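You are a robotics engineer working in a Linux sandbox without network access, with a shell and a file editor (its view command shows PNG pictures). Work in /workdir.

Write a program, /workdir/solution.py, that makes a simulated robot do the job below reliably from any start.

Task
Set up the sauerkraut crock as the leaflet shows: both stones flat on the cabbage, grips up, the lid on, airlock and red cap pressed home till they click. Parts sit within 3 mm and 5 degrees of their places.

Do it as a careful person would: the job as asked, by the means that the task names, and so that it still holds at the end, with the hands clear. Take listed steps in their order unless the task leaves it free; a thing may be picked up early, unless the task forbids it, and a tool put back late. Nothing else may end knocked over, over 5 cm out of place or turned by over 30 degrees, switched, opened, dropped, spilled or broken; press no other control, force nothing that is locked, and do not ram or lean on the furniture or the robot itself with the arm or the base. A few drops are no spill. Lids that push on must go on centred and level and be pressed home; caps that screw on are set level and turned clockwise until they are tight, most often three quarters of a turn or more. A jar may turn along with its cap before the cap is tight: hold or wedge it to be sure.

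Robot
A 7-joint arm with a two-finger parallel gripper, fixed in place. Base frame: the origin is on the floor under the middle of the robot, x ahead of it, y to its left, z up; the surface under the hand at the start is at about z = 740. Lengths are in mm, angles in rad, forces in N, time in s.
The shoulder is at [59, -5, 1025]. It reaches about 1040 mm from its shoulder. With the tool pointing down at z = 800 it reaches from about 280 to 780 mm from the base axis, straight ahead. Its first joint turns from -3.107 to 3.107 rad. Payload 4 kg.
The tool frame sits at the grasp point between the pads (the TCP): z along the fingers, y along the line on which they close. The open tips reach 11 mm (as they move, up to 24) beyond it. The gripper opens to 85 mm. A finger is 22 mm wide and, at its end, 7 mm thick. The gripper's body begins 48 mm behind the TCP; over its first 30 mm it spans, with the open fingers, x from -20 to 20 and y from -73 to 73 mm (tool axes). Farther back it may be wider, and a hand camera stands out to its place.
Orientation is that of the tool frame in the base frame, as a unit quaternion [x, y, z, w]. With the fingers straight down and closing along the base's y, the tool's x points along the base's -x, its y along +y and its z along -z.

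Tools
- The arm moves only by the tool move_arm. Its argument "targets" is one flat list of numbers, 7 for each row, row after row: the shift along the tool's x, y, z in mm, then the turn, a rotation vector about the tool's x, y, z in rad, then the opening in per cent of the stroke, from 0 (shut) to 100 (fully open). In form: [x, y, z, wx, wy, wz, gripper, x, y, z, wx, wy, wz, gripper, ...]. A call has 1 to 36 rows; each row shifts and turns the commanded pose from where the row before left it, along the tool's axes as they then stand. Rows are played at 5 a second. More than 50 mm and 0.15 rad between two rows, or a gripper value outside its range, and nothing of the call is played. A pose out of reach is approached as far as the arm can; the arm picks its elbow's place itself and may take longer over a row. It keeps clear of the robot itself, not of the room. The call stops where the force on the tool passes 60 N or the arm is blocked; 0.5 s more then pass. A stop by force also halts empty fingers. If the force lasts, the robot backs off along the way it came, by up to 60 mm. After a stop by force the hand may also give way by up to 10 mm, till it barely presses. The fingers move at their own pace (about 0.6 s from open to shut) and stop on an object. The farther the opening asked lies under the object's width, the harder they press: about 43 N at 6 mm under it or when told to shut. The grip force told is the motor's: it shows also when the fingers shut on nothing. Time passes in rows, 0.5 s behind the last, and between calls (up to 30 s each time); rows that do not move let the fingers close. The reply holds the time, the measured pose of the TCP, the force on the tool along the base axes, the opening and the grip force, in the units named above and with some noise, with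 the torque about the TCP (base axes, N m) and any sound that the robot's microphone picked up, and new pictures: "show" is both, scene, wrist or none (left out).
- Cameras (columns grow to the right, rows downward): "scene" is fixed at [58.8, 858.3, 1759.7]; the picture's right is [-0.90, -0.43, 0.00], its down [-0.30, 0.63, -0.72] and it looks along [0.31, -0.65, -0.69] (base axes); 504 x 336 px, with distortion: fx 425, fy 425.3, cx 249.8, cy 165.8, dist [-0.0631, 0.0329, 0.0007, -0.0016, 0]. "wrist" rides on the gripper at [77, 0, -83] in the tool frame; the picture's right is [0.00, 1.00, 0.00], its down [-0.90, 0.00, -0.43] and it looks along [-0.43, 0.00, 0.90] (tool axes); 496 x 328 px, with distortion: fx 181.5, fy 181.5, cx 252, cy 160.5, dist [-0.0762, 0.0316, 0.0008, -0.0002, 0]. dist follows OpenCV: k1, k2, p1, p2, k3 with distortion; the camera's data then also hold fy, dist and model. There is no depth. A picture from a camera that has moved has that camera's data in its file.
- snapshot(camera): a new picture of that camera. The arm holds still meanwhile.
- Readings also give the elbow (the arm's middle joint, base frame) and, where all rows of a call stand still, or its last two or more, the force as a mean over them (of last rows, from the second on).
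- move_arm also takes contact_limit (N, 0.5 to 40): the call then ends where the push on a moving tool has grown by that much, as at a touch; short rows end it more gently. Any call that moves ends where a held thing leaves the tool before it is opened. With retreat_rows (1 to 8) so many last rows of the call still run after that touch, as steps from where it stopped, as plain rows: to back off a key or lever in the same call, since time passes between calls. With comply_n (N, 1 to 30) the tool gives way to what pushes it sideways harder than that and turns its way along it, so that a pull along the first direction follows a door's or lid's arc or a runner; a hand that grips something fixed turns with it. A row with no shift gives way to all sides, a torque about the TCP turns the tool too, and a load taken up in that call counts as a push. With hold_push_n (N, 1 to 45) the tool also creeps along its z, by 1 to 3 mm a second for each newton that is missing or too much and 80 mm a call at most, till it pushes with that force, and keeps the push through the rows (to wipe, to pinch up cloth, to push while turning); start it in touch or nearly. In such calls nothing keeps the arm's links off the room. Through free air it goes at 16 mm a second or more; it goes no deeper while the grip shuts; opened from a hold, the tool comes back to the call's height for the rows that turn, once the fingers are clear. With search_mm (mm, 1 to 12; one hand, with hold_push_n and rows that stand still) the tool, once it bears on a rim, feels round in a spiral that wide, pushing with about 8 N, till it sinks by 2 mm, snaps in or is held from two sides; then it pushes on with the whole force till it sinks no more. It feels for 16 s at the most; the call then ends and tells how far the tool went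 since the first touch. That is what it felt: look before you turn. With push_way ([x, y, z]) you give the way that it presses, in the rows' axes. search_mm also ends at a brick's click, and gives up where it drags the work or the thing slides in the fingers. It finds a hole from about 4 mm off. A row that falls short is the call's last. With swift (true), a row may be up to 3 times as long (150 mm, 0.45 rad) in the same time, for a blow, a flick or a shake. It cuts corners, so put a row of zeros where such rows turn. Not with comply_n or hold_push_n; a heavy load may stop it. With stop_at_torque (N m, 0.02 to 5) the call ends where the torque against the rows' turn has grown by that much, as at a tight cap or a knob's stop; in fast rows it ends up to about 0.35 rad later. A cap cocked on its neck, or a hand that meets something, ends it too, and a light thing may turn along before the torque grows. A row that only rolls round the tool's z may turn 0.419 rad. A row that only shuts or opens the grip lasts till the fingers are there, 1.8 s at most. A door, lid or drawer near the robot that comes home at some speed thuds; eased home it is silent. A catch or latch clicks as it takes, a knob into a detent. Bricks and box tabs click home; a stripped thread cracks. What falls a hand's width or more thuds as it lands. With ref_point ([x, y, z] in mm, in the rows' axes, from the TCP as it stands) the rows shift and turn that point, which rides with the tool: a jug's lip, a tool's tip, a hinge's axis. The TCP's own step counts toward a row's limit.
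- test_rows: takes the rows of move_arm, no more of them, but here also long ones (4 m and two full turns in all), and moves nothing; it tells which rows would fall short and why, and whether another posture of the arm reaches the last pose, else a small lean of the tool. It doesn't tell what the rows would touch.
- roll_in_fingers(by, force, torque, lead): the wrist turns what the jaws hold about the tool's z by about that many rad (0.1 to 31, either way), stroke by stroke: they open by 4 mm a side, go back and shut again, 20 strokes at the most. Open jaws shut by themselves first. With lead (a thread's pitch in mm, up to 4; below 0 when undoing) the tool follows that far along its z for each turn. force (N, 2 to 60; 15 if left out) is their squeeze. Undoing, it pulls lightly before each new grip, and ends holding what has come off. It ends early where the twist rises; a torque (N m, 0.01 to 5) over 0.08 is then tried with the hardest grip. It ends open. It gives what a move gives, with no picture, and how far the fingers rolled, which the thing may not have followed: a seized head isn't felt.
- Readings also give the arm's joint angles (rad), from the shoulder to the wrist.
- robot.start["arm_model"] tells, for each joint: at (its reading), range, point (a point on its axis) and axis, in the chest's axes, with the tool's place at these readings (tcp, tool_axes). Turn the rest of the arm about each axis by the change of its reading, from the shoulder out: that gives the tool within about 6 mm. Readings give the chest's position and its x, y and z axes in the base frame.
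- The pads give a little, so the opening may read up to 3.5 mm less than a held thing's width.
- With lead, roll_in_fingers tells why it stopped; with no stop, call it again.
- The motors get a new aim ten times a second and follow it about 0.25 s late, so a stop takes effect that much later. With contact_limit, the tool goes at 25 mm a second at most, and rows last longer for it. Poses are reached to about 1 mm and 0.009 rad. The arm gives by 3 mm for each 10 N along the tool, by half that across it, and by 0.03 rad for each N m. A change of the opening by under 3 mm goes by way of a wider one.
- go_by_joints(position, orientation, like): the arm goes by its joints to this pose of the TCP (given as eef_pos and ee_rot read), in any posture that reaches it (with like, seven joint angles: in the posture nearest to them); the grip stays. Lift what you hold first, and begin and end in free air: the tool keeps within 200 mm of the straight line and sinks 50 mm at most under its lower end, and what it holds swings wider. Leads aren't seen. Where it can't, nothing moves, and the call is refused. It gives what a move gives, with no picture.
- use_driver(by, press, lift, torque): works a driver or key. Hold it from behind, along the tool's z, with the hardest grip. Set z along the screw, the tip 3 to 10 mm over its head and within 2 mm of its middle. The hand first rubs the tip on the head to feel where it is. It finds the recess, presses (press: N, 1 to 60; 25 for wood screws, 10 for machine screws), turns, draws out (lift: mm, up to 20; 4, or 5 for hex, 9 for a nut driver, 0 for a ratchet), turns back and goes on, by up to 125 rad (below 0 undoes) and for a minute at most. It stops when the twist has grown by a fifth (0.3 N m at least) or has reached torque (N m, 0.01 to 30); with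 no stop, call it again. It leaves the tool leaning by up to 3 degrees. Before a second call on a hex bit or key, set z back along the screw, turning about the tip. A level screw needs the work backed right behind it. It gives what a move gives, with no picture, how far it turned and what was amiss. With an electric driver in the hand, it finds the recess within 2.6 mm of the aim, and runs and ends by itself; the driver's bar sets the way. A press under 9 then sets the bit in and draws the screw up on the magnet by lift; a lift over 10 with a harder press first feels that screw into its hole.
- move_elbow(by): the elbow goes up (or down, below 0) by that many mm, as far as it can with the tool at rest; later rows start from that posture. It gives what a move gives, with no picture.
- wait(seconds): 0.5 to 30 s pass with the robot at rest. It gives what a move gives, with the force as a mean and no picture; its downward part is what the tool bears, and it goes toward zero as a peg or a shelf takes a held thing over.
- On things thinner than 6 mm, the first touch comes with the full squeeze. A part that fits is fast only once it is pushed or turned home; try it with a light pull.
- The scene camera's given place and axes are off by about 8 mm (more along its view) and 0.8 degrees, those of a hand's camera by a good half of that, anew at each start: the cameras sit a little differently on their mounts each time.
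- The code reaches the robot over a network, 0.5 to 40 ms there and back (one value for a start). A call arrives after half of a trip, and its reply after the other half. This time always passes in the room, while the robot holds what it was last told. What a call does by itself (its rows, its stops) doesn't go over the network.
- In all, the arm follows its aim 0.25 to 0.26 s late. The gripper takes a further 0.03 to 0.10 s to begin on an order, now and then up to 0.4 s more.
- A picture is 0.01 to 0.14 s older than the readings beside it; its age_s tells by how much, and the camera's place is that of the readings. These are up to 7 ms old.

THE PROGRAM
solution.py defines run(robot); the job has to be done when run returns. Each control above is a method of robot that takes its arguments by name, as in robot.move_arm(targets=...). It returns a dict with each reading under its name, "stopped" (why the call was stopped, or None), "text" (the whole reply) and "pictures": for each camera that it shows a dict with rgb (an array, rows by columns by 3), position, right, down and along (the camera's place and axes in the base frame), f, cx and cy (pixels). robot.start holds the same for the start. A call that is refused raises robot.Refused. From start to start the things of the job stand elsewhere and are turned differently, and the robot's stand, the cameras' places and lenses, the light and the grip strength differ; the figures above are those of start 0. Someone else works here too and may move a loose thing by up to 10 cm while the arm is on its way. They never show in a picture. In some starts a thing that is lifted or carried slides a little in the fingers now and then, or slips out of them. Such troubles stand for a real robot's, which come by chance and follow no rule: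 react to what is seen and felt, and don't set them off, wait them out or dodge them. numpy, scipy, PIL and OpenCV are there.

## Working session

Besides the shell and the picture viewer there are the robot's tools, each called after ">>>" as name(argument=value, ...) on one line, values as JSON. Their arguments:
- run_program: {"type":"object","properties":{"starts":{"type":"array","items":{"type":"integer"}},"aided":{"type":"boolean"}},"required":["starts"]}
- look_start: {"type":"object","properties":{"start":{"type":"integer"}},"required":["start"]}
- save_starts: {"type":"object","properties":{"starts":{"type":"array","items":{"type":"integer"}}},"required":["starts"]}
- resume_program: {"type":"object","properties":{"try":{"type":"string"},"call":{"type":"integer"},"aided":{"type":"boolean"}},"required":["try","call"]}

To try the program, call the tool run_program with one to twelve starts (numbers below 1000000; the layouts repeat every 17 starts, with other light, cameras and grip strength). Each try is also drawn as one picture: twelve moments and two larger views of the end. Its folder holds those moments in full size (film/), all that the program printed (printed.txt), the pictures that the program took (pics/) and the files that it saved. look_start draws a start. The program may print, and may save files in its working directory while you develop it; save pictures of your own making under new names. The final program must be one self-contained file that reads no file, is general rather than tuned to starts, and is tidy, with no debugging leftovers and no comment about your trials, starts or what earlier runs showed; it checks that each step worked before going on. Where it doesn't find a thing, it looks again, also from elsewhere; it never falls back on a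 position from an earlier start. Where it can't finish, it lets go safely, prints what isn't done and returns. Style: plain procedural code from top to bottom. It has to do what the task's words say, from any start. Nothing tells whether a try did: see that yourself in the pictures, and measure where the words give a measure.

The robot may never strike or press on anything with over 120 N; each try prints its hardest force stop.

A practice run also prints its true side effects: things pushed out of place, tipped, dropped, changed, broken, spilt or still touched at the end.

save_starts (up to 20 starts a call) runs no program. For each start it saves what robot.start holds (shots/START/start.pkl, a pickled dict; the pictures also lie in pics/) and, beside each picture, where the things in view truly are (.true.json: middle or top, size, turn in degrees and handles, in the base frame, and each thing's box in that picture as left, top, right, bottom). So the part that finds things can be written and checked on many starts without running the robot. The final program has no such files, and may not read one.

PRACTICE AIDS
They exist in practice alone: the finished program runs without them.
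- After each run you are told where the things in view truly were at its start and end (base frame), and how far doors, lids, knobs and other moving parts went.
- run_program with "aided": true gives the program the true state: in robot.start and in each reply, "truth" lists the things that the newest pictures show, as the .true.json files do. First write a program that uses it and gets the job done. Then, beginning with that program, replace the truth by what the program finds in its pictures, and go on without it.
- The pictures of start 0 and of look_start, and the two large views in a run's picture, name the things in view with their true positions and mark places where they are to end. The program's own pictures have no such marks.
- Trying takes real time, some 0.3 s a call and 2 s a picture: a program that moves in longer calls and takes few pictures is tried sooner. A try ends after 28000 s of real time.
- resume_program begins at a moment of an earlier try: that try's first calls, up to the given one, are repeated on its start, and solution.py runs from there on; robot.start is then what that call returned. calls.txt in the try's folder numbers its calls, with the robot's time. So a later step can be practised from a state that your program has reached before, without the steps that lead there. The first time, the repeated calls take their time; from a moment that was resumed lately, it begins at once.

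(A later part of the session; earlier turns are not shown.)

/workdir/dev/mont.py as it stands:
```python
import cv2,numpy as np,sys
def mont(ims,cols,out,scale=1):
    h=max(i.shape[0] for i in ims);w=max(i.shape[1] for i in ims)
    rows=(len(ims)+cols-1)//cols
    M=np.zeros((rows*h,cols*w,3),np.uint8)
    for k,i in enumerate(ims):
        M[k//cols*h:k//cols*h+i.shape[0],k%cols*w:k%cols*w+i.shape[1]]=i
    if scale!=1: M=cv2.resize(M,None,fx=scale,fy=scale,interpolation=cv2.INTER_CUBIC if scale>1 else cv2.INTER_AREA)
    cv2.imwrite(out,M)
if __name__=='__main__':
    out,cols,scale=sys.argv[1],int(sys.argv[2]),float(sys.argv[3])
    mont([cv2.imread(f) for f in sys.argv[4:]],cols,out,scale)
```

View /workdir/viz/a.png

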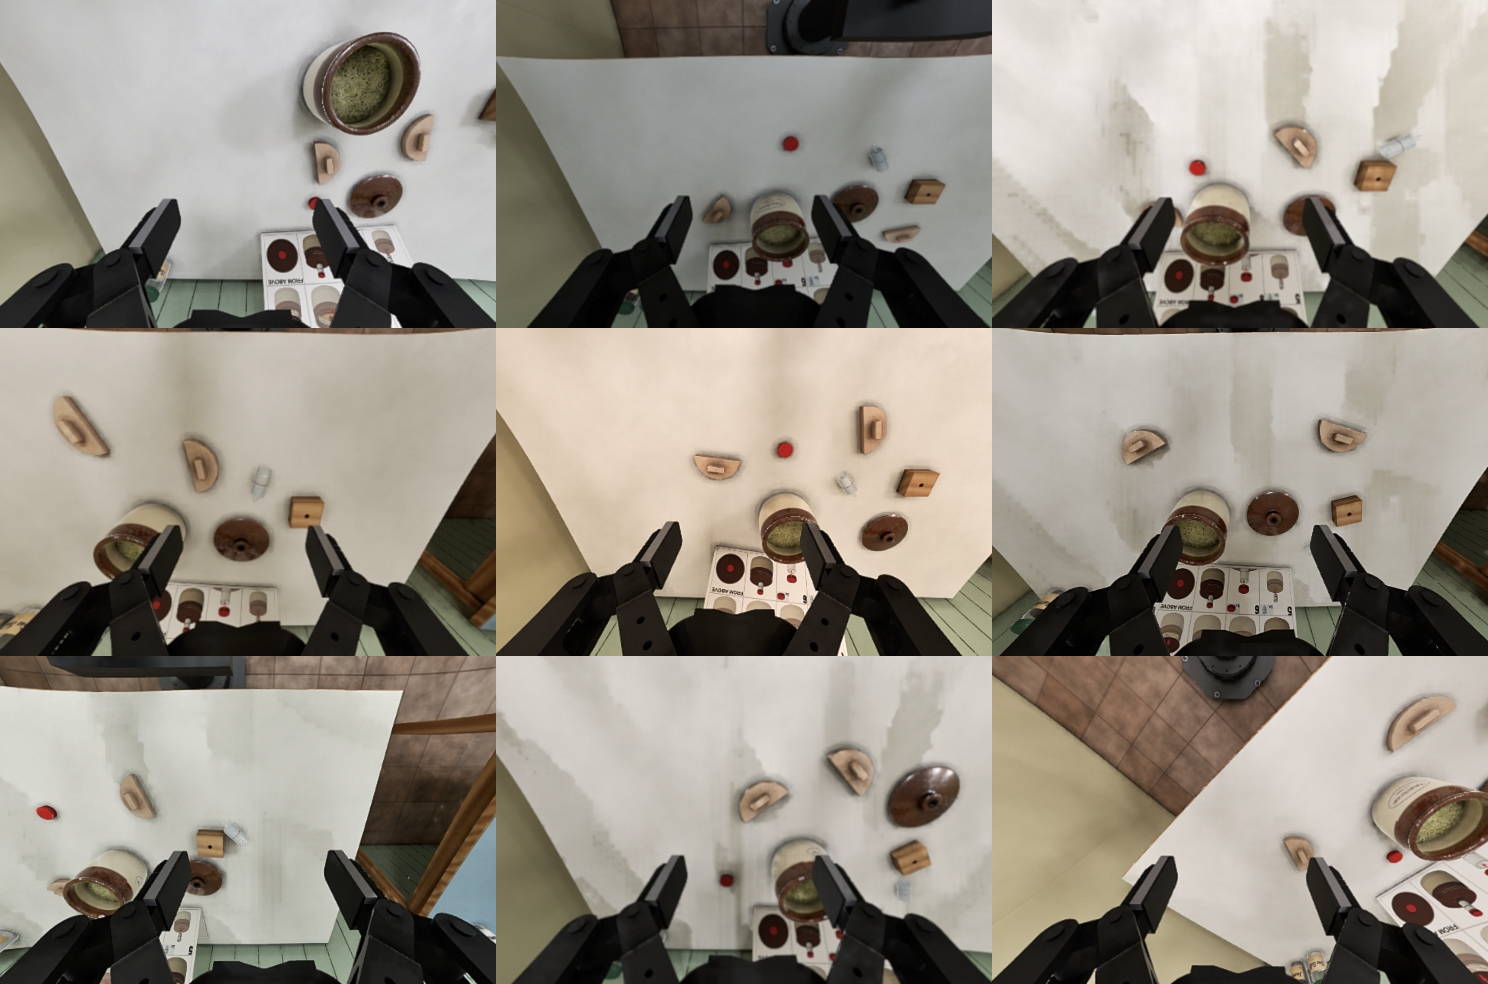

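View /workdir/viz/c.png

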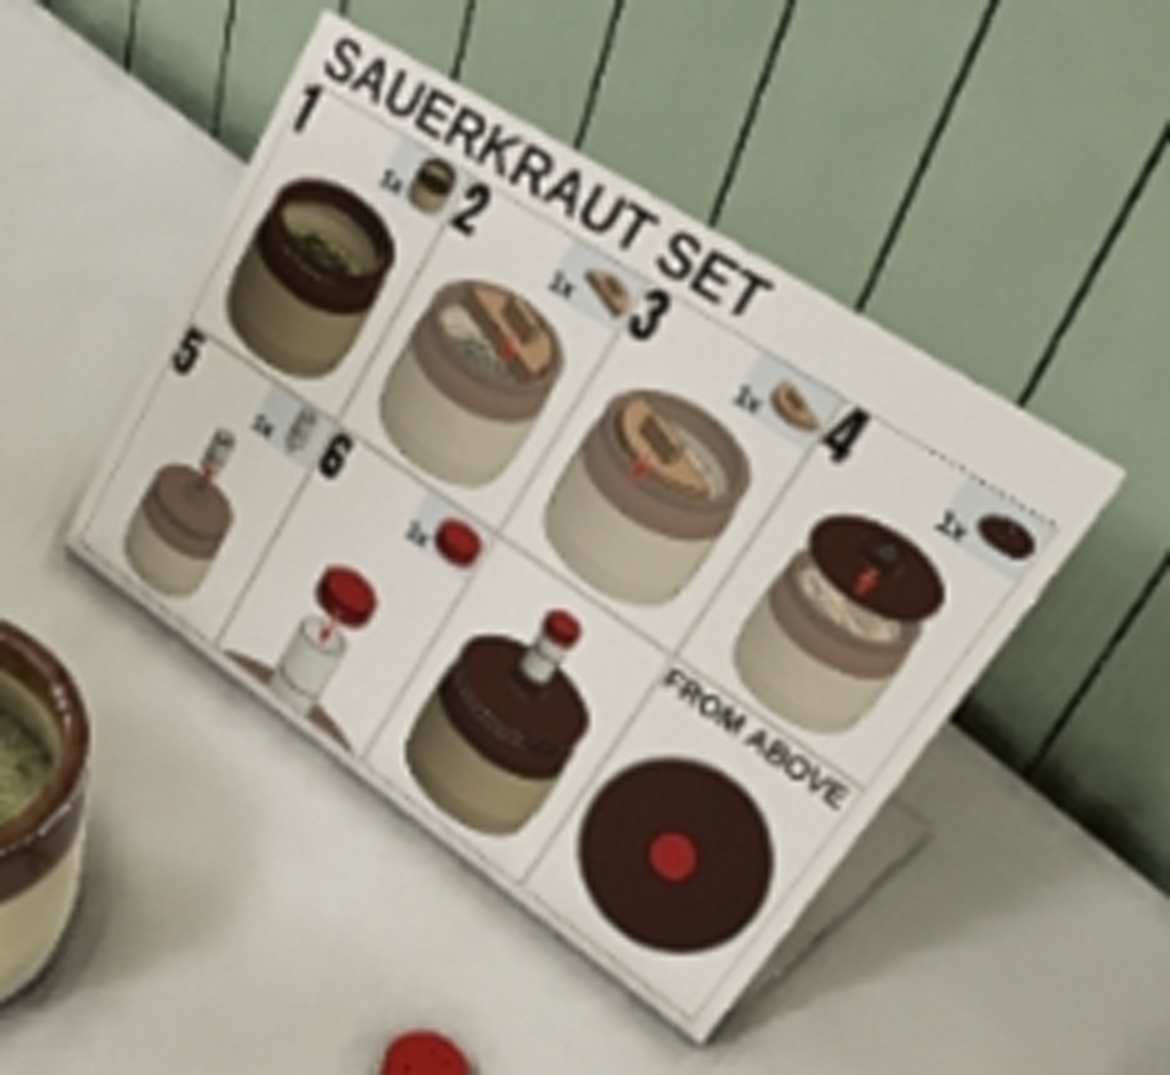

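```bash
cd /workdir; python3 - <<'E'
import pickle,numpy as np
from scipy.spatial.transform import Rotation as Ro
np.set_printoptions(precision=3,suppress=True,linewidth=200)
for s in range(17):
    d=pickle.load(open(f'shots/{s}/start.pkl','rb'))
    R=Ro.from_quat(d['ee_rot']).as_matrix();p=np.array(d['eef_pos']);w=d['pictures']['wrist']
    print(s,R.T@(w['position']-p),R.T@w['along'],R.T@w['right'],w['cx'],w['cy'],w['fy'],w['dist'],d['ee_rot'],d['joint angles'])
E
cat > dev/lib0.py <<'E'
import numpy as np, pickle
from scipy.spatial.transform import Rotation as Ro
np.set_printoptions(precision=2,suppress=True,linewidth=200)
S={}
LOG=[]
def note(r,tag=''):
    S['r']=r; S['p']=np.array(r['eef_pos'],float); S['R']=Ro.from_quat(r['ee_rot']).as_matrix()
    if r.get('pictures'):
        LOG.append(dict(tag=tag,**{k:v for k,v in r.items()}))
    return r
def down(yaw):
    # tool x along heading yaw
    c,s=np.cos(yaw),np.sin(yaw)
    return np.array([[c,s,0],[s,-c,0],[0,0,-1.]])
def rows_to(p0,R0,p1,R1,g,step=45,turn=0.14):
    rv=Ro.from_matrix(R0.T@R1).as_rotvec()
    n=max(1,int(np.ceil(max(np.linalg.norm(p1-p0)/step,np.linalg.norm(rv)/turn))))
    out=[]
    for i in range(n):
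        Ri=R0@Ro.from_rotvec(rv*i/n).as_matrix()
        out.append(list(Ri.T@(p1-p0)/n)+list(rv/n)+[g])
    return out
def go(robot,p,R=None,g=None,step=45,turn=0.14,show='none',tag='',still=0,**kw):
    if R is None: R=S['R']
    if g is None: g=S['g']
    S['g']=g
    rows=rows_to(S['p'],S['R'],np.array(p,float),R,g,step,turn)+[[0]*6+[g]]*still
    while rows:
        part,rows=rows[:36],rows[36:]
        k=dict(kw)
        if not rows and show!='none': k['show']=show
        r=note(robot.move_arm(targets=[float(x) for q in part for x in q],**k),tag)
        if r['stopped']: break
    print(tag,'t',r['time_s'],'err',S['p']-p,np.degrees(Ro.from_matrix(S['R']@R.T).as_rotvec()),'F',r['wrist_force'],'op',r['opening'],r['stopped'])
    return r
def look_pose(target,dist,az,el):
    # camera at azimuth az / elevation el from the target, tool x up
    d=np.array([np.cos(az)*np.cos(el),np.sin(az)*np.cos(el),np.sin(el)])
    al=-d
    up=np.array([-np.cos(az)*np.sin(el),-np.sin(az)*np.sin(el),np.cos(el)])
    dn=-up; rt=np.cross(dn,al)
    C=np.array([rt,dn,al]).T
    R=C@S['Cm'].T
    return np.array(target)+d*dist-R@S['cp'],R
def init(robot):
    note(robot.start,'start'); S['g']=100
    w=robot.start['pictures']['wrist']
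    S['cp']=S['R'].T@(w['position']-S['p'])
    S['Cm']=S['R'].T@np.array([w['right'],w['down'],w['along']]).T
def dump():
    pickle.dump(LOG,open('log.pkl','wb'))
E
cat > dev/ex1.py <<'E'
def run(robot):
    init(robot)
    T={}
    for t in robot.start['truth']: T.setdefault(t['name'],t)
    print(robot.start['truth'])
    try:
        for name,z in (('stoneware crock',900),('weighting stone',800),('crock lid',800),('airlock',795),('red airlock cap',790)):
            c=np.array(T[name]['centre'])
            go(robot,[S['p'][0],S['p'][1],950])
            go(robot,[c[0]+30,c[1],950],down(np.pi),tag=name)
            go(robot,[c[0]+60,c[1],z+30],down(np.pi),show='wrist',tag=name)
            go(robot,[c[0]+30,c[1],z],down(np.pi),show='wrist',tag=name)
            go(robot,[c[0],c[1],z],down(np.pi),show='wrist',tag=name)
            go(robot,[c[0]-50,c[1],z],down(np.pi),show='wrist',tag=name)
            print(S['r']['text'])
    finally: dump()
E
cat dev/lib0.py dev/ex1.py > solution.py
```

```text
0 [ 76.4   0.8 -83.3] [-0.43   0.002  0.903] [ 0.003  1.    -0.001] 252.0 160.5 181.5 [-0.076  0.032  0.001 -0.     0.   ] [0.0, 1.0, 0.0, 0.0] [-0.236, 0.469, 0.6, 1.222, -0.258, 1.525, -2.346]
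1 [ 75.9  -0.4 -83.8] [-0.431 -0.001  0.902] [-0.001  1.     0.   ] 252.0 160.5 181.5 [-0.076  0.032  0.001 -0.     0.   ] [0.0, 1.0, 0.0, 0.0] [-0.904, 0.257, -0.012, 1.403, 0.003, 1.482, -2.25]
2 [ 76.033  -0.252 -83.452] [-0.429  0.002  0.903] [ 0.002  1.    -0.001] 252.0 160.5 181.5 [-0.076  0.032  0.001 -0.     0.   ] [0.001, 1.0, 0.0, 0.001] [-0.794, 0.794, -1.691, 1.566, 0.791, 1.658, 2.283]
3 [ 77.8  -0.6 -83.4] [-0.43   0.001  0.903] [-0.002  1.    -0.002] 252.0 160.5 181.5 [-0.076  0.032  0.001 -0.     0.   ] [0.0, 1.0, 0.0, 0.0] [-0.614, 0.398, -1.086, 1.63, 0.36, 1.333, 2.616]
4 [ 78.1  -0.7 -83.5] [-0.43  -0.001  0.903] [0.    1.    0.001] 252.0 160.5 181.5 [-0.076  0.032  0.001 -0.     0.   ] [0.0, 1.0, 0.0, 0.0] [0.054, 0.218, 0.503, 1.421, -0.105, 1.529, -2.7]
5 [ 77.502   1.145 -83.5  ] [-0.43   0.003  0.903] [ 0.002  1.    -0.002] 252.0 160.5 181.5 [-0.076  0.032  0.001 -0.     0.   ] [0.001, 1.0, 0.0, 0.0] [-0.829, 0.457, -1.278, 1.433, 0.436, 1.567, 2.724]
6 [ 76.2  -0.6 -83.4] [-0.429  0.001  0.903] [ 0.001  1.    -0.001] 252.0 160.5 181.5 [-0.076  0.032  0.001 -0.     0.   ] [0.0, 1.0, 0.0, 0.0] [0.565, 0.206, -0.188, 1.461, 0.038, 1.477, 2.386]
7 [ 76.5  -1.  -83.5] [-0.431 -0.001  0.902] [0.001 1.    0.001] 252.0 160.5 181.5 [-0.076  0.032  0.001 -0.     0.   ] [0.0, 1.0, 0.0, 0.0] [-0.227, 0.476, 0.569, 1.316, -0.253, 1.419, -2.36]
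8 [ 77.033   1.1   -83.654] [-0.429  0.001  0.903] [ 0.     1.    -0.001] 252.0 160.5 181.5 [-0.076  0.032  0.001 -0.     0.   ] [0.0, 1.0, 0.0, 0.001] [-0.503, 0.403, -1.063, 1.492, 0.353, 1.45, 2.574]
9 [ 75.732  -0.252 -83.952] [-0.432  0.001  0.902] [ 0.001  1.    -0.   ] 252.0 160.5 181.5 [-0.076  0.032  0.001 -0.     0.   ] [0.001, 1.0, 0.0, 0.001] [2.206, -0.742, 1.503, 1.679, 0.742, 1.536, 2.382]
10 [ 76.4  -1.1 -83.3] [-0.431  0.001  0.902] [ 0.001  1.    -0.001] 252.0 160.5 181.5 [-0.076  0.032  0.001 -0.     0.   ] [0.0, 1.0, 0.0, 0.0] [0.761, 0.272, 0.003, 1.269, -0.002, 1.599, 2.384]
11 [ 76.4  -0.8 -83.4] [-0.432  0.002  0.902] [-0.     1.    -0.002] 252.0 160.5 181.5 [-0.076  0.032  0.001 -0.     0.   ] [0.0, 1.0, 0.0, 0.0] [-0.007, 0.279, -0.576, 1.517, 0.154, 1.389, 2.564]
12 [ 76.8   1.2 -83.9] [-0.429  0.002  0.903] [ 0.003  1.    -0.001] 252.0 160.5 181.5 [-0.076  0.032  0.001 -0.     0.   ] [0.0, 1.0, 0.0, 0.0] [0.916, 0.281, -0.017, 1.534, 0.005, 1.326, 2.208]
13 [ 77.7   0.2 -83.4] [-0.428  0.     0.904] [-0.  1. -0.] 252.0 160.5 181.5 [-0.076  0.032  0.001 -0.     0.   ] [0.0, 1.0, 0.0, 0.0] [1.587, 0.143, -0.026, 1.485, 0.003, 1.511, 1.531]
14 [ 78.   -0.4 -83.8] [-0.43  -0.     0.903] [-0.001  1.    -0.   ] 252.0 160.5 181.5 [-0.076  0.032  0.001 -0.     0.   ] [0.0, 1.0, 0.0, 0.0] [-0.508, 0.291, 0.379, 1.384, -0.106, 1.485, -2.26]
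15 [ 77.3  -0.7 -83.6] [-0.431  0.     0.902] [-0.  1. -0.] 252.0 160.5 181.5 [-0.076  0.032  0.001 -0.     0.   ] [0.0, 1.0, 0.0, 0.0] [0.003, 0.211, 0.305, 1.471, -0.063, 1.468, -2.84]
16 [ 75.9   0.3 -83.3] [-0.431 -0.     0.902] [-0.001  1.     0.   ] 252.0 160.5 181.5 [-0.076  0.032  0.001 -0.     0.   ] [0.0, 1.0, 0.0, 0.0] [-1.07, 0.073, 0.024, 1.559, -0.002, 1.511, -2.047]
```

>>> run_program(starts=[4], aided=true)

```text
start 4: the program ran to its end; ended at 39 s after 30 calls; force stops 0; side effects: none; picture: runs/003_start4/film.png
truly, at the start (base frame, mm): stoneware crock middle [662.0, -17.0, 804.0], turned 83.0 degrees; weighting stone middle [408.0, 182.0, 758.0], turned 16.0 degrees; weighting stone middle [515.0, -207.0, 758.0], turned -97.0 degrees; crock lid middle [734.0, 319.0, 758.0], turned 92.0 degrees; airlock middle [562.0, 152.0, 756.0], turned -49.0 degrees; red airlock cap middle [466.0, -32.0, 746.0], turned -95.0 degrees
truly, at the end (base frame, mm): stoneware crock middle [662.0, -17.0, 804.0], turned 83.0 degrees; weighting stone middle [408.0, 182.0, 758.0], turned 16.0 degrees; weighting stone middle [515.0, -207.0, 758.0], turned -97.0 degrees; crock lid middle [734.0, 319.0, 758.0], turned 92.0 degrees; airlock middle [562.0, 152.0, 756.0], turned -49.0 degrees; red airlock cap middle [466.0, -32.0, 746.0], turned -95.0 degrees; airlock holder middle [550.0, 345.0, 756.0], turned -90.0 degrees
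9  0.11  1.38] F [-0.1, 0.4, -0.1] op 85.3 None
time_s: 24.0
eef_pos: [633.7, 280.7, 931.4]
ee_rot: [-0.012, 1.0, -0.006, -0.001]
wrist_force: [-0.1, 0.4, -0.1]
moment: [0.01, -0.05, 0.01]
opening: 85.3
grip_force: 0.0
joint angles: [0.843, 1.318, 1.887, 0.848, -1.571, 1.972, -3.07]
elbow: [339.1, 295.1, 1124.5]
out of reach, approached as far as the arm can: row 1 (row 1: joint 7 at its end (1 is at the shoulder); short by 30.0 mm and 0.017 rad)
joints allow a turn about the tool's z of: [0.0, -6.109]
chest position: [-0.1, -0.2, 1024.7]
chest axes: [[1.0, 0.0, 0.0], [0.0, 1.0, 0.0], [0.0, 0.0, 1.0]]
 t 24.7 err [-1.2  0.9 -9.6] [0.   0.01 1.03] F [0.6, 0.5, 0.9] op 85.3 None
airlock t 26.2 err [-1.1  0.7  0.3] [ 0.34 -0.46  0.  ] F [-0.4, 0.7, 0.2] op 85.3 None
airlock t 27.5 err [-0.4 -0.3 -0.8] [-0.46  0.11  0.11] F [0.6, 0.2, 0.3] op 85.3 None
airlock t 28.3 err [ 0.  -1.3 -0.4] [ 0.23 -0.11  0.  ] F [0.9, 0.0, 0.3] op 85.3 None
airlock t 29.0 err [0.1 0.7 0.5] [ 0.23 -0.11  0.  ] F [-0.4, 0.2, 0.0] op 85.3 None
airlock t 30.1 err [0.  0.5 0.4] [-0.46  0.    0.  ] F [0.6, 0.1, 0.2] op 85.3 None
time_s: 30.1
eef_pos: [512.0, 152.5, 795.4]
ee_rot: [0.0, 1.0, -0.004, 0.0]
wrist_force: [0.6, 0.1, 0.2]
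moment: [0.03, 0.0, 0.01]
opening: 85.3
grip_force: 0.1
joint angles: [1.068, 1.339, 1.602, 1.758, -1.332, 1.553, -2.449]
elbow: [267.3, 353.3, 1115.9]
joints allow a turn about the tool's z of: [0.524, -6.283]
chest position: [-0.1, -0.2, 1024.7]
chest axes: [[1.0, 0.0, 0.0], [0.0, 1.0, 0.0], [0.0, 0.0, 1.0]]
 t 32.3 err [ 1.1 -0.1  0.6] [0. 0. 0.] F [-0.3, -0.8, 0.7] op 85.3 None
red airlock cap t 34.0 err [-0.3 -0.9 -1.7] [ 0.11  0.23 -0.11] F [-0.6, 0.1, -0.7] op 85.3 None
red airlock cap t 35.9 err [0.4 0.7 1.5] [-0.11  0.23 -0.11] F [0.1, 0.1, -0.4] op 85.3 None
red airlock cap t 36.6 err [-0.6 -0.4 -0.3] [ 0.11 -0.34 -0.11] F [0.4, 0.3, 0.5] op 85.3 None
red airlock cap t 37.6 err [ 0.3 -0.1  0.9] [ 0.    0.   -0.11] F [1.1, -0.3, -0.1] op 85.3 None
red airlock cap t 38.7 err [ 0.4 -0.2 -0.4] [0.   0.11 0.46] F [-0.7, 0.2, 0.2] op 85.3 None
time_s: 38.7
eef_pos: [416.4, -32.2, 789.6]
ee_rot: [-0.004, 1.0, 0.0, -0.001]
wrist_force: [-0.7, 0.2, 0.2]
moment: [0.02, 0.0, 0.04]
opening: 85.3
grip_force: 0.1
joint angles: [0.771, 1.21, 1.569, 2.168, -1.267, 1.37, -1.77]
elbow: [352.2, 267.0, 1167.6]
joints allow a turn about the tool's z of: [1.396, -6.283]
chest position: [-0.1, -0.2, 1024.7]
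chest axes: [[1.0, 0.0, 0.0], [0.0, 1.0, 0.0], [0.0, 0.0, 1.0]]
```

```bash
cd /workdir; ls runs/003_start4 runs/003_start4/*/; cat runs/003_start4/printed.txt | grep -v -E "^(chest|moment|grip_force|wrist_force|opening|ee_rot|eef_pos|time_s)" | cut -c1-250; cat runs/003_start4/calls.txt | cut -c1-200 | head; python3 dev/mont.py viz/a.png 4 1 runs/003_start4/pics/*wrist.png
```

```text
runs/003_start4:
calls.txt
film
film.png
log.pkl
pics
printed.txt
solution.py

runs/003_start4/film/:
00_0s.png
01_6s.png
02_6s.png
03_12s.png
04_18s.png
05_18s.png
06_23s.png
07_23s.png
08_28s.png
09_34s.png
10_34s.png
11_39s.png

runs/003_start4/pics/:
000_scene.json
000_scene.png
000_wrist.json
000_wrist.png
003_wrist.json
003_wrist.png
004_wrist.json
004_wrist.png
006_wrist.json
006_wrist.png
007_wrist.json
007_wrist.png
011_wrist.json
011_wrist.png
012_wrist.json
012_wrist.png
013_wrist.json
013_wrist.png
014_wrist.json
014_wrist.png
018_wrist.json
018_wrist.png
019_wrist.json
019_wrist.png
020_wrist.json
020_wrist.png
022_wrist.json
022_wrist.png
025_wrist.json
025_wrist.png
026_wrist.json
026_wrist.png
028_wrist.json
028_wrist.png
029_wrist.json
029_wrist.png
033_wrist.json
033_wrist.png
034_wrist.json
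034_wrist.png
035_wrist.json
035_wrist.png
036_wrist.json
036_wrist.png
[{'name': 'stoneware crock', 'centre': [662.0, -17.0, 804.0], 'size': [152.0, 152.0, 128.0], 'yaw': 83.0, 'tilt': 0, 'foot_top_z': [740.0, 868.0]}, {'name': 'weighting stone', 'centre': [408.0, 182.0, 758.0], 'size': [117.0, 57.0, 36.0], 'yaw': 16.0,
 t 1.4 err [-0.6  1.   0. ] [0.   0.11 0.  ] F [0.0, -0.4, -0.2] op 85.3 None
stoneware crock t 3.3 err [ 0.7 -0.9  1.6] [-0.23  0.23  0.  ] F [-0.4, 0.0, 0.0] op 85.3 None
stoneware crock t 4.8 err [-0.4 -0.5  0.7] [-0.   -0.34  0.  ] F [-0.5, -0.6, -0.2] op 85.3 None
stoneware crock t 5.6 err [ 1.  -0.1 -0.8] [ 0.23 -0.46  0.  ] F [-0.4, -0.6, 0.0] op 85.3 None
stoneware crock t 6.4 err [-0.5  1.1  0.4] [0.   0.23 0.  ] F [-0.2, -0.5, -1.2] op 85.3 None
stoneware crock t 8.2 err [ 1.  -1.  -0.7] [0.   0.23 0.  ] F [-0.3, 0.6, 0.3] op 85.3 None
joint angles: [0.19, 0.721, 0.415, 1.333, -0.295, 1.152, -2.889]
elbow: [336.9, 45.2, 1340.1]
joints allow a turn about the tool's z of: [0.524, -6.283]
 t 9.9 err [-0.5 -0.4 -1. ] [ 0.11 -0.   -0.  ] F [-0.3, 0.6, -0.1] op 85.3 None
weighting stone t 11.8 err [-0.4  1.9  0.2] [0. 0. 0.] F [0.0, -0.5, -0.1] op 85.3 None
weighting stone t 13.8 err [-0.1 -0.9 -0.2] [ 0.    0.   -0.11] F [0.4, -0.8, 0.2] op 85.3 None
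weighting stone t 14.7 err [-0.7 -1.2  0.6] [-0.   -0.11  0.  ] F [0.5, 0.0, 0.6] op 85.3 None
weighting stone t 15.6 err [-0.3  0.1 -0.2] [-0.   -0.11 -0.11] F [0.2, 0.3, 0.1] op 85.3 None
weighting stone t 16.7 err [ 0.1 -0.4  0.6] [0.   0.11 0.46] F [-0.1, -0.2, 0.2] op 85.3 None
joint angles: [1.258, 0.733, 1.049, 2.182, -0.946, 0.799, -2.709]
elbow: [153.6, 270.0, 1332.9]
joints allow a turn about the tool's z of: [0.524, -6.283]
 t 18.1 err [ 0.2  0.5 -0.1] [0. 0. 0.] F [0.5, -0.3, 0.1] op 85.3 None
crock lid t 20.9 err [-137.   -46.7   -0.7] [-0.23  0.11 -0.11] F [-0.7, -0.4, 0.1] op 85.3 None
crock lid t 21.7 err [-165.5  -46.   117.8] [-0.23  0.23  0.34] F [0.0, 0.3, 0.7] op 85.3 None
crock lid t 22.4 err [-134.1  -43.8  144.6] [-0.11  0.23  0.92] F [0.4, 0.1, -0.2] op 85.3 None
crock lid t 23.2 err [-102.1  -42.8  140.2] [-0.23  0.23  0.92] F [-0.4, 0.1, -0.4] op 85.3 None
crock lid t 24.0 err [-50.3 -38.3 131.4] [-0.69  0.11  1.38] F [-0.1, 0.4, -0.1] op 85.3 None
joint angles: [0.843, 1.318, 1.887, 0.848, -1.571, 1.972, -3.07]
elbow: [339.1, 295.1, 1124.5]
out of reach, approached as far as the arm can: row 1 (row 1: joint 7 at its end (1 is at the shoulder); short by 30.0 mm and 0.017 rad)
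joints allow a turn about the tool's z of: [0.0, -6.109]
 t 24.7 err [-1.2  0.9 -9.6] [0.   0.01 1.03] F [0.6, 0.5, 0.9] op 85.3 None
airlock t 26.2 err [-1.1  0.7  0.3] [ 0.34 -0.46  0.  ] F [-0.4, 0.7, 0.2] op 85.3 None
airlock t 27.5 err [-0.4 -0.3 -0.8] [-0.46  0.11  0.11] F [0.6, 0.2, 0.3] op 85.3 None
airlock t 28.3 err [ 0.  -1.3 -0.4] [ 0.23 -0.11  0.  ] F [0.9, 0.0, 0.3] op 85.3 None
airlock t 29.0 err [0.1 0.7 0.5] [ 0.23 -0.11  0.  ] F [-0.4, 0.2, 0.0] op 85.3 None
airlock t 30.1 err [0.  0.5 0.4] [-0.46  0.    0.  ] F [0.6, 0.1, 0.2] op 85.3 None
joint angles: [1.068, 1.339, 1.602, 1.758, -1.332, 1.553, -2.449]
elbow: [267.3, 353.3, 1115.9]
joints allow a turn about the tool's z of: [0.524, -6.283]
 t 32.3 err [ 1.1 -0.1  0.6] [0. 0. 0.] F [-0.3, -0.8, 0.7] op 85.3 None
red airlock cap t 34.0 err [-0.3 -0.9 -1.7] [ 0.11  0.23 -0.11] F [-0.6, 0.1, -0.7] op 85.3 None
red airlock cap t 35.9 err [0.4 0.7 1.5] [-0.11  0.23 -0.11] F [0.1, 0.1, -0.4] op 85.3 None
red airlock cap t 36.6 err [-0.6 -0.4 -0.3] [ 0.11 -0.34 -0.11] F [0.4, 0.3, 0.5] op 85.3 None
red airlock cap t 37.6 err [ 0.3 -0.1  0.9] [ 0.    0.   -0.11] F [1.1, -0.3, -0.1] op 85.3 None
red airlock cap t 38.7 err [ 0.4 -0.2 -0.4] [0.   0.11 0.46] F [-0.7, 0.2, 0.2] op 85.3 None
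joint angles: [0.771, 1.21, 1.569, 2.168, -1.267, 1.37, -1.77]
elbow: [352.2, 267.0, 1167.6]
joints allow a turn about the tool's z of: [1.396, -6.283]
1 1.4 s move_arm
2 3.3 s move_arm
3 4.8 s move_arm
4 5.6 s move_arm
5 6.4 s move_arm
6 8.2 s move_arm
7 9.9 s move_arm
8 11.8 s move_arm
9 13.8 s move_arm
10 14.7 s move_arm
```

View /workdir/viz/a.png

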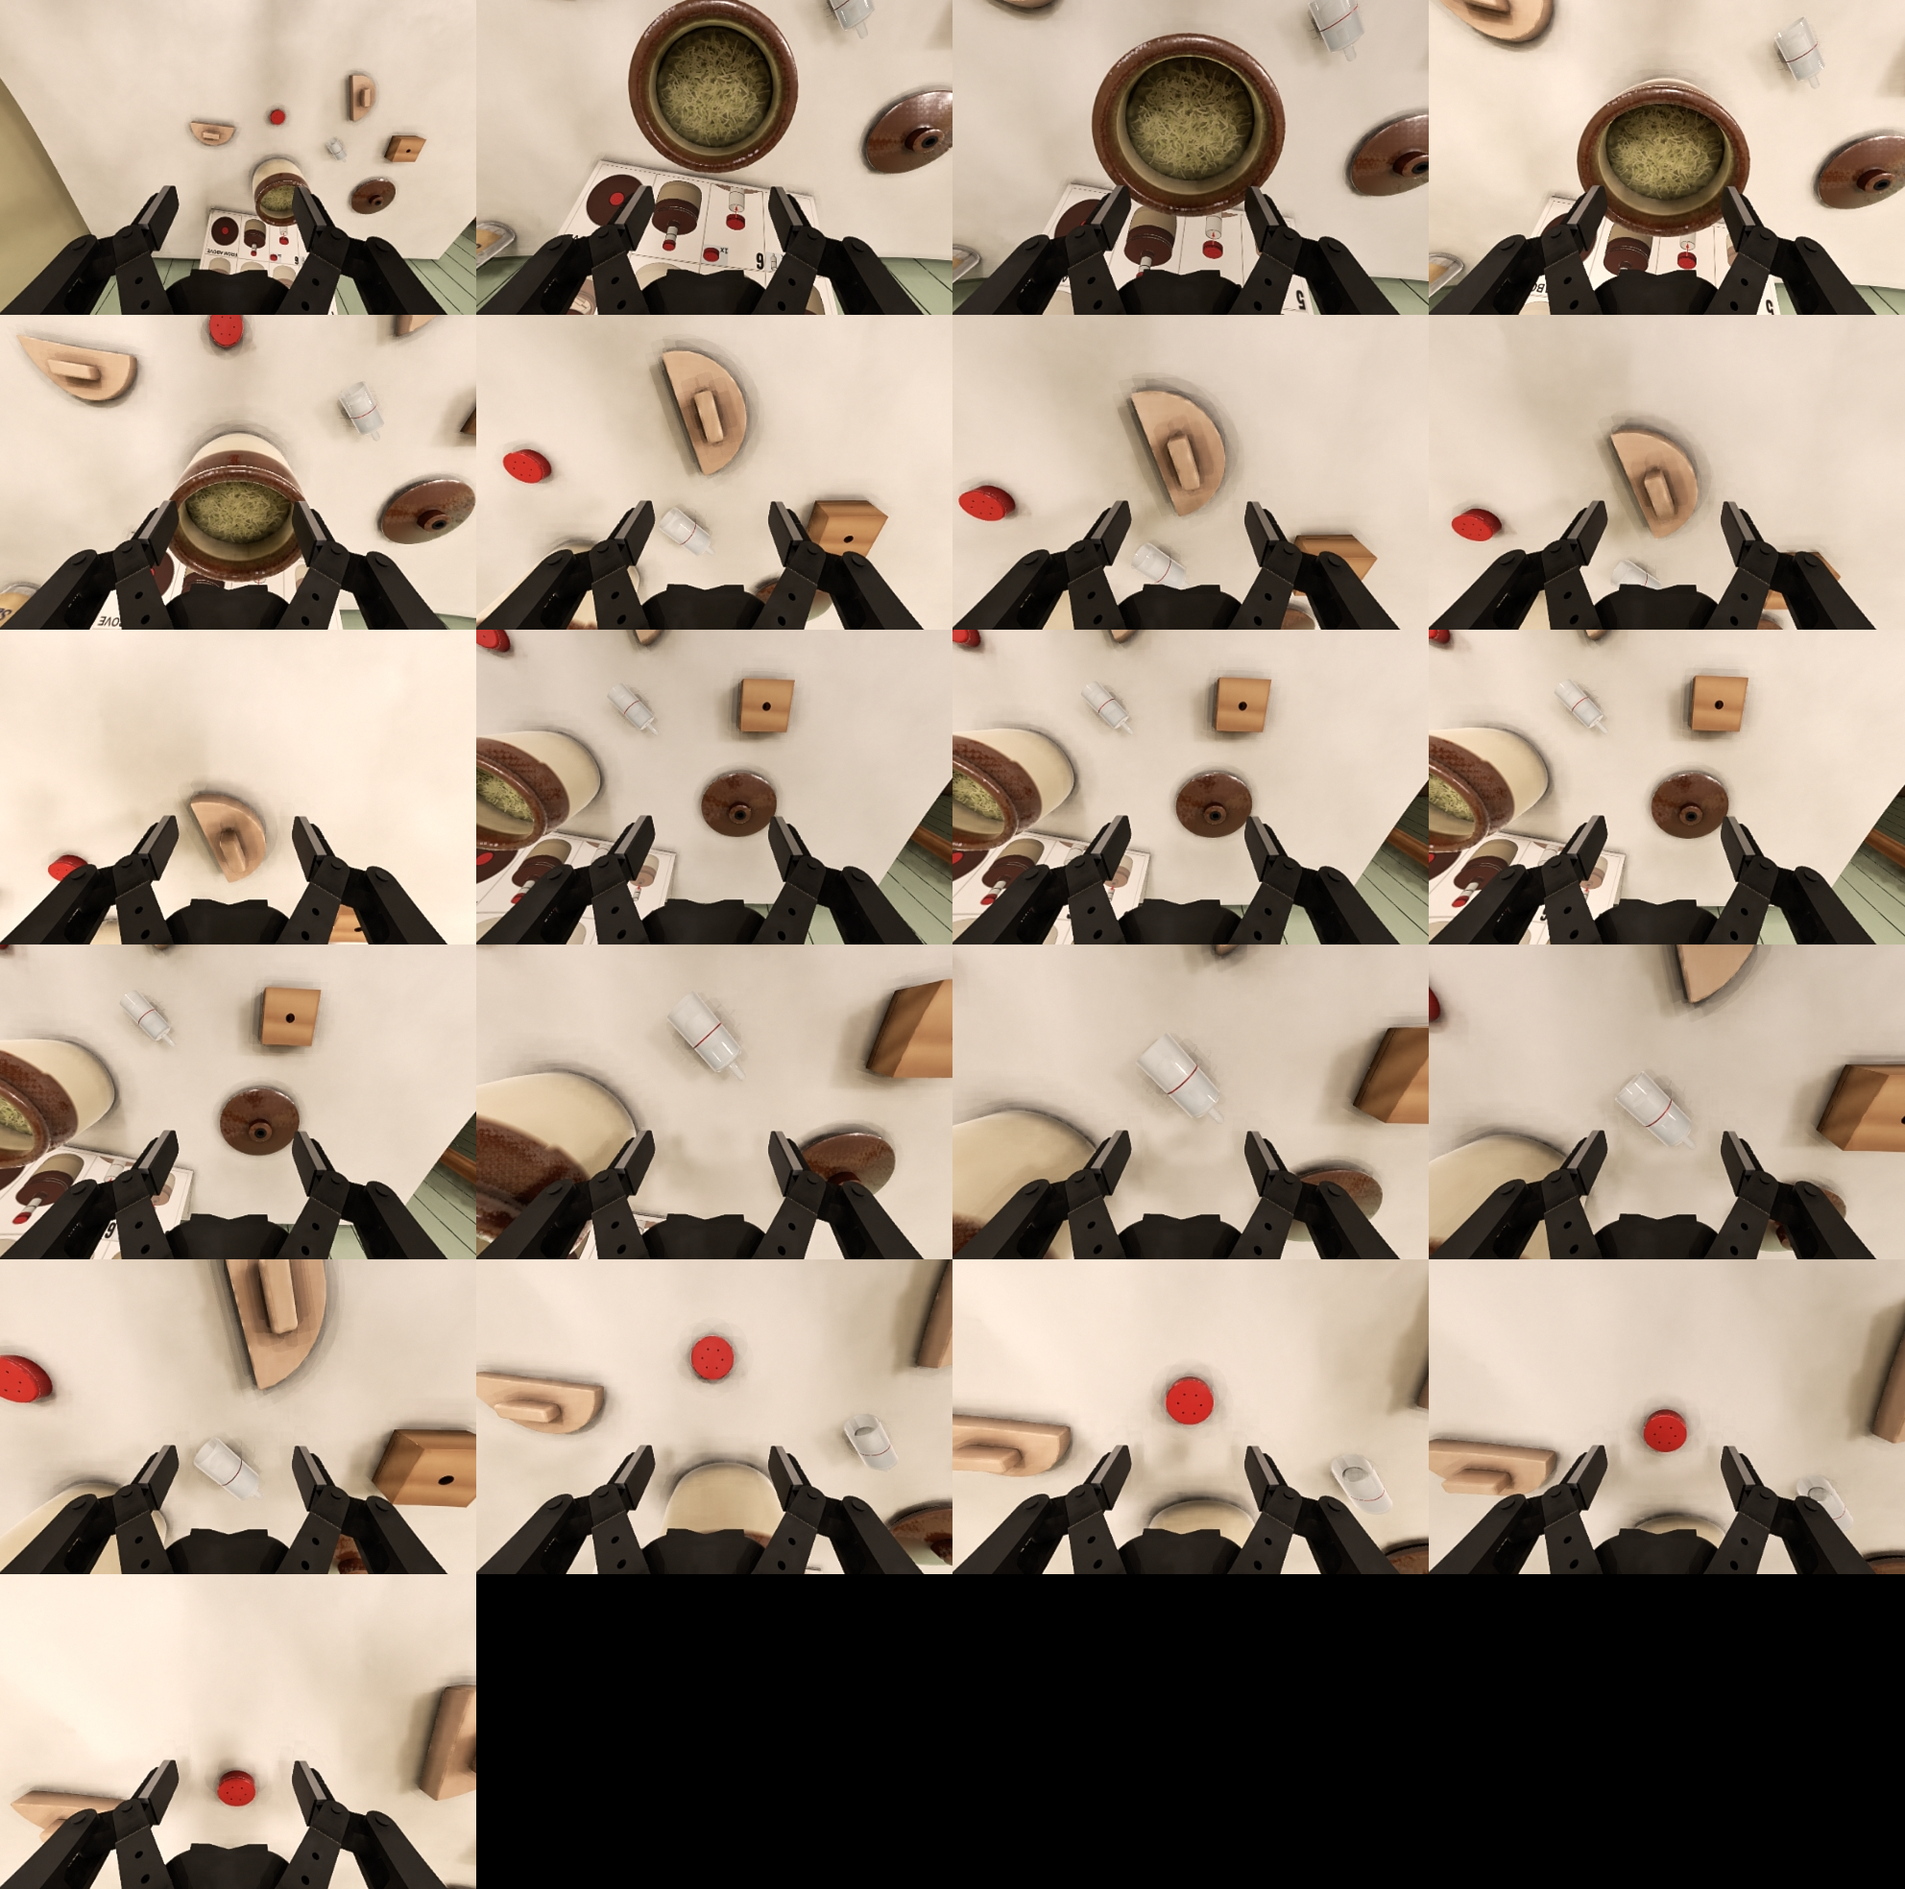

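View /workdir/runs/003_start4/film.png

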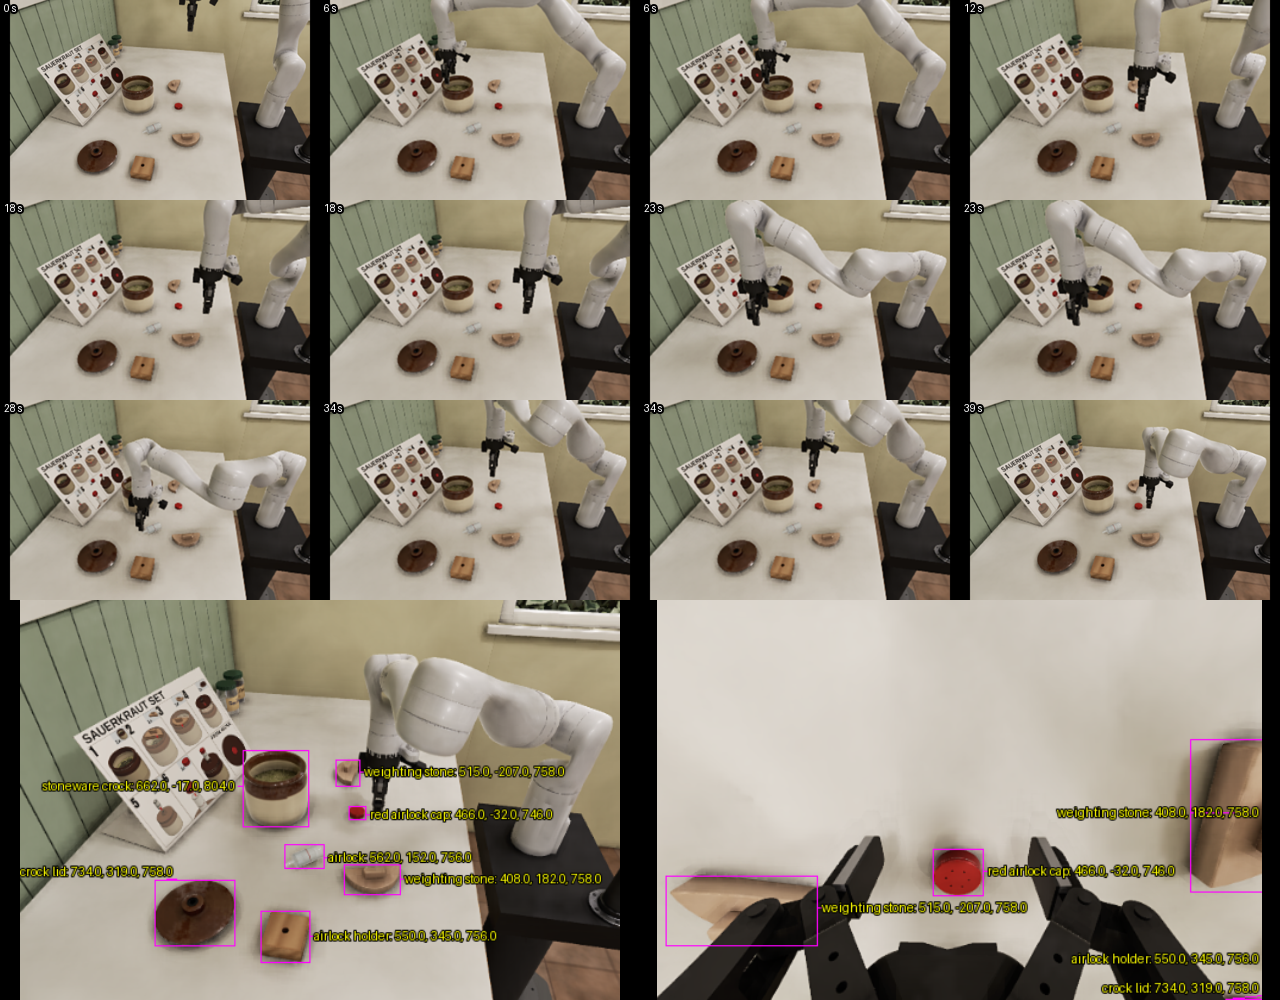

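```bash
cd /workdir; python3 - <<'E'
import pickle,numpy as np,json
from scipy.spatial.transform import Rotation as Ro
np.set_printoptions(precision=1,suppress=True,linewidth=200)
for s in range(17):
    d=pickle.load(open(f'shots/{s}/start.pkl','rb'))
    m=d['arm_model'];P=np.array(m['point'])
    T=json.load(open(f'shots/{s}/pics/000_scene.true.json'))['things']
    sh=P[0]+d['chest position']
    print(s,sh,np.linalg.norm(np.diff(P,axis=0),axis=1),np.array(m['tcp'])+d['chest position']-d['eef_pos'],[ (t['name'][-5:],int(np.hypot(*(np.array(t['centre'])-sh)[:2]))) for t in T])
L=pickle.load(open('runs/003_start4/log.pkl','rb'))
print(L[1].keys()); print(L[1]['pictures']['wrist']['right'].tolist(),L[1]['pictures']['wrist']['position'].tolist(),L[1]['ee_rot']); print(L[1]['truth'])
E
python3 - <<'E'
import cv2
f='/workdir/runs/003_start4/pics/'
ims=[cv2.imread(f+'003_wrist.png')[160:328,100:380], cv2.imread(f+'026_wrist.png')[60:228,100:380],cv2.imread(f+'004_wrist.png')[30:198,100:380],cv2.imread(f+'012_wrist.png')[50:218,100:380]]
import sys; sys.path.insert(0,'/workdir/dev')
from mont import mont
mont(ims,2,'/workdir/viz/a.png',3)
E
```

```text
0 [ 60.    0.  896.4] [128.5 210.5 210.4 208.6 105.9 167.4] [0.1 0.  0. ] [('crock', 358), ('stone', 484), ('stone', 530), ('k lid', 640), ('rlock', 557), ('k cap', 661)]
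1 [ 59.9   0.  896.5] [128.5 210.5 210.5 208.5 105.9 167.4] [-0.1  0.1  0.3] [('crock', 617), ('stone', 708), ('stone', 702), ('k lid', 542), ('rlock', 374), ('k cap', 406)]
2 [ 60.1   0.  896.2] [128.5 210.4 210.5 208.6 105.8 167.5] [ 0.1  0.1 -0.2] [('crock', 643), ('stone', 482), ('stone', 686), ('k lid', 705), ('rlock', 598), ('k cap', 530)]
3 [ 60.    0.1 896.5] [128.5 210.5 210.4 208.5 105.9 167.4] [0.2 0.  0. ] [('crock', 621), ('stone', 429), ('stone', 455), ('k lid', 635), ('rlock', 479), ('k cap', 739), ('older', 574)]
4 [ 59.9  -0.2 896.3] [128.5 210.5 210.5 208.5 105.9 167.4] [-0.3 -0.2 -0.1] [('crock', 602), ('stone', 392), ('stone', 499), ('k lid', 745), ('rlock', 524), ('k cap', 407)]
5 [ 60.    0.  896.4] [128.5 210.5 210.5 208.5 106.  167.5] [0.  0.2 0. ] [('crock', 617), ('stone', 450), ('stone', 479), ('k lid', 611), ('rlock', 748), ('k cap', 749)]
6 [ 60.    0.  896.5] [128.5 210.5 210.5 208.6 105.9 167.4] [-0.2 -0.1 -0.1] [('crock', 621), ('stone', 377), ('stone', 770), ('k lid', 647), ('rlock', 510), ('k cap', 507), ('older', 525)]
7 [ 60.   -0.1 896.4] [128.5 210.4 210.5 208.5 106.  167.4] [0.1 0.  0. ] [('crock', 660), ('stone', 400), ('stone', 523), ('k lid', 483), ('rlock', 761), ('k cap', 778)]
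8 [ 59.9   0.  896.4] [128.5 210.5 210.4 208.5 106.  167.4] [-0.2 -0.1  0. ] [('crock', 676), ('stone', 516), ('stone', 662), ('k lid', 836), ('rlock', 701), ('k cap', 820)]
9 [ 60.    0.  896.4] [128.5 210.5 210.5 208.5 105.9 167.4] [ 0.1 -0.1  0.1] [('crock', 529), ('stone', 701), ('stone', 724), ('k lid', 774), ('rlock', 541), ('k cap', 570)]
10 [ 59.9   0.  896.7] [128.5 210.5 210.5 208.5 105.9 167.4] [-0.2  0.   0.2] [('crock', 551), ('stone', 485), ('stone', 660), ('k lid', 665), ('rlock', 689), ('k cap', 468), ('older', 661)]
11 [ 60.2  -0.1 896.2] [128.5 210.5 210.5 208.6 105.9 167.5] [ 0.1 -0.3 -0.2] [('crock', 576), ('stone', 494), ('stone', 791), ('k lid', 719), ('rlock', 705), ('k cap', 696)]
12 [ 60.2  -0.1 896.2] [128.5 210.5 210.5 208.5 106.  167.4] [ 0.   0.  -0.1] [('crock', 634), ('stone', 580), ('stone', 600), ('k lid', 814), ('rlock', 518), ('k cap', 749), ('older', 615)]
13 [ 60.1   0.  896.3] [128.5 210.5 210.4 208.5 106.  167.5] [ 0.1 -0.1 -0.2] [('crock', 625), ('stone', 398), ('stone', 581), ('k lid', 720), ('rlock', 540), ('k cap', 817)]
14 [ 59.9  -0.1 896.5] [128.5 210.5 210.5 208.6 105.9 167.4] [-0.1  0.   0.2] [('crock', 571), ('stone', 526), ('stone', 531), ('k lid', 709), ('rlock', 758), ('k cap', 687)]
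15 [ 60.2   0.  896.4] [128.5 210.5 210.5 208.5 105.9 167.4] [ 0.2 -0.1  0. ] [('crock', 553), ('stone', 618), ('stone', 669), ('k lid', 759), ('rlock', 520), ('k cap', 747)]
16 [ 59.9   0.1 896.4] [128.5 210.4 210.5 208.5 105.9 167.5] [ 0.   0.3 -0.1] [('crock', 447), ('stone', 633), ('stone', 718), ('k lid', 640), ('rlock', 639), ('k cap', 773)]
dict_keys(['tag', 'stopped', 'text', 'time_s', 'eef_pos', 'ee_rot', 'wrist_force', 'moment', 'opening', 'grip_force', 'joint angles', 'elbow', "joints allow a turn about the tool's z of", 'chest position', 'chest axes', 'truth', 'pictures'])
[-0.0001, 1.0, 0.0004] [643.0, -18.5, 1013.7] [0.0, 1.0, 0.0, 0.003]
[{'name': 'stoneware crock', 'centre': [662.0, -17.0, 804.0], 'size': [152.0, 152.0, 128.0], 'yaw': 83.0, 'tilt': 0, 'foot_top_z': [740.0, 868.0]}, {'name': 'weighting stone', 'centre': [408.0, 182.0, 758.0], 'size': [117.0, 57.0, 36.0], 'yaw': 16.0, 'tilt': 0, 'foot_top_z': [740.0, 776.0]}, {'name': 'weighting stone', 'centre': [515.0, -207.0, 758.0], 'size': [117.0, 57.0, 36.0], 'yaw': -97.0, 'tilt': 0, 'foot_top_z': [740.0, 776.0]}, {'name': 'crock lid', 'centre': [734.0, 319.0, 758.0], 'size': [147.0, 147.0, 36.0], 'yaw': 92.0, 'tilt': 0, 'foot_top_z': [740.0, 776.0]}, {'name': 'airlock', 'centre': [562.0, 152.0, 756.0], 'size': [32.0, 31.0, 84.0], 'yaw': -49.0, 'tilt': 90, 'foot_top_z': [740.0, 771.0]}, {'name': 'red airlock cap', 'centre': [466.0, -32.0, 746.0], 'size': [38.0, 38.0, 13.0], 'yaw': -95.0, 'tilt': 0, 'foot_top_z': [740.0, 753.0]}, {'name': 'leaflet', 'centre': [920.0, -43.0, 873.0], 'size': [420.0, 193.0, 265.0], 'yaw': -101.0, 'tilt': 0, 'foot_top_z': [740.0, 1005.0]}, {'name': 'airlock holder', 'centre': [550.0, 345.0, 756.0], 'size': [70.0, 70.0, 32.0], 'yaw': -90.0, 'tilt': 0, 'foot_top_z': [740.0,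 772.0]}]
```

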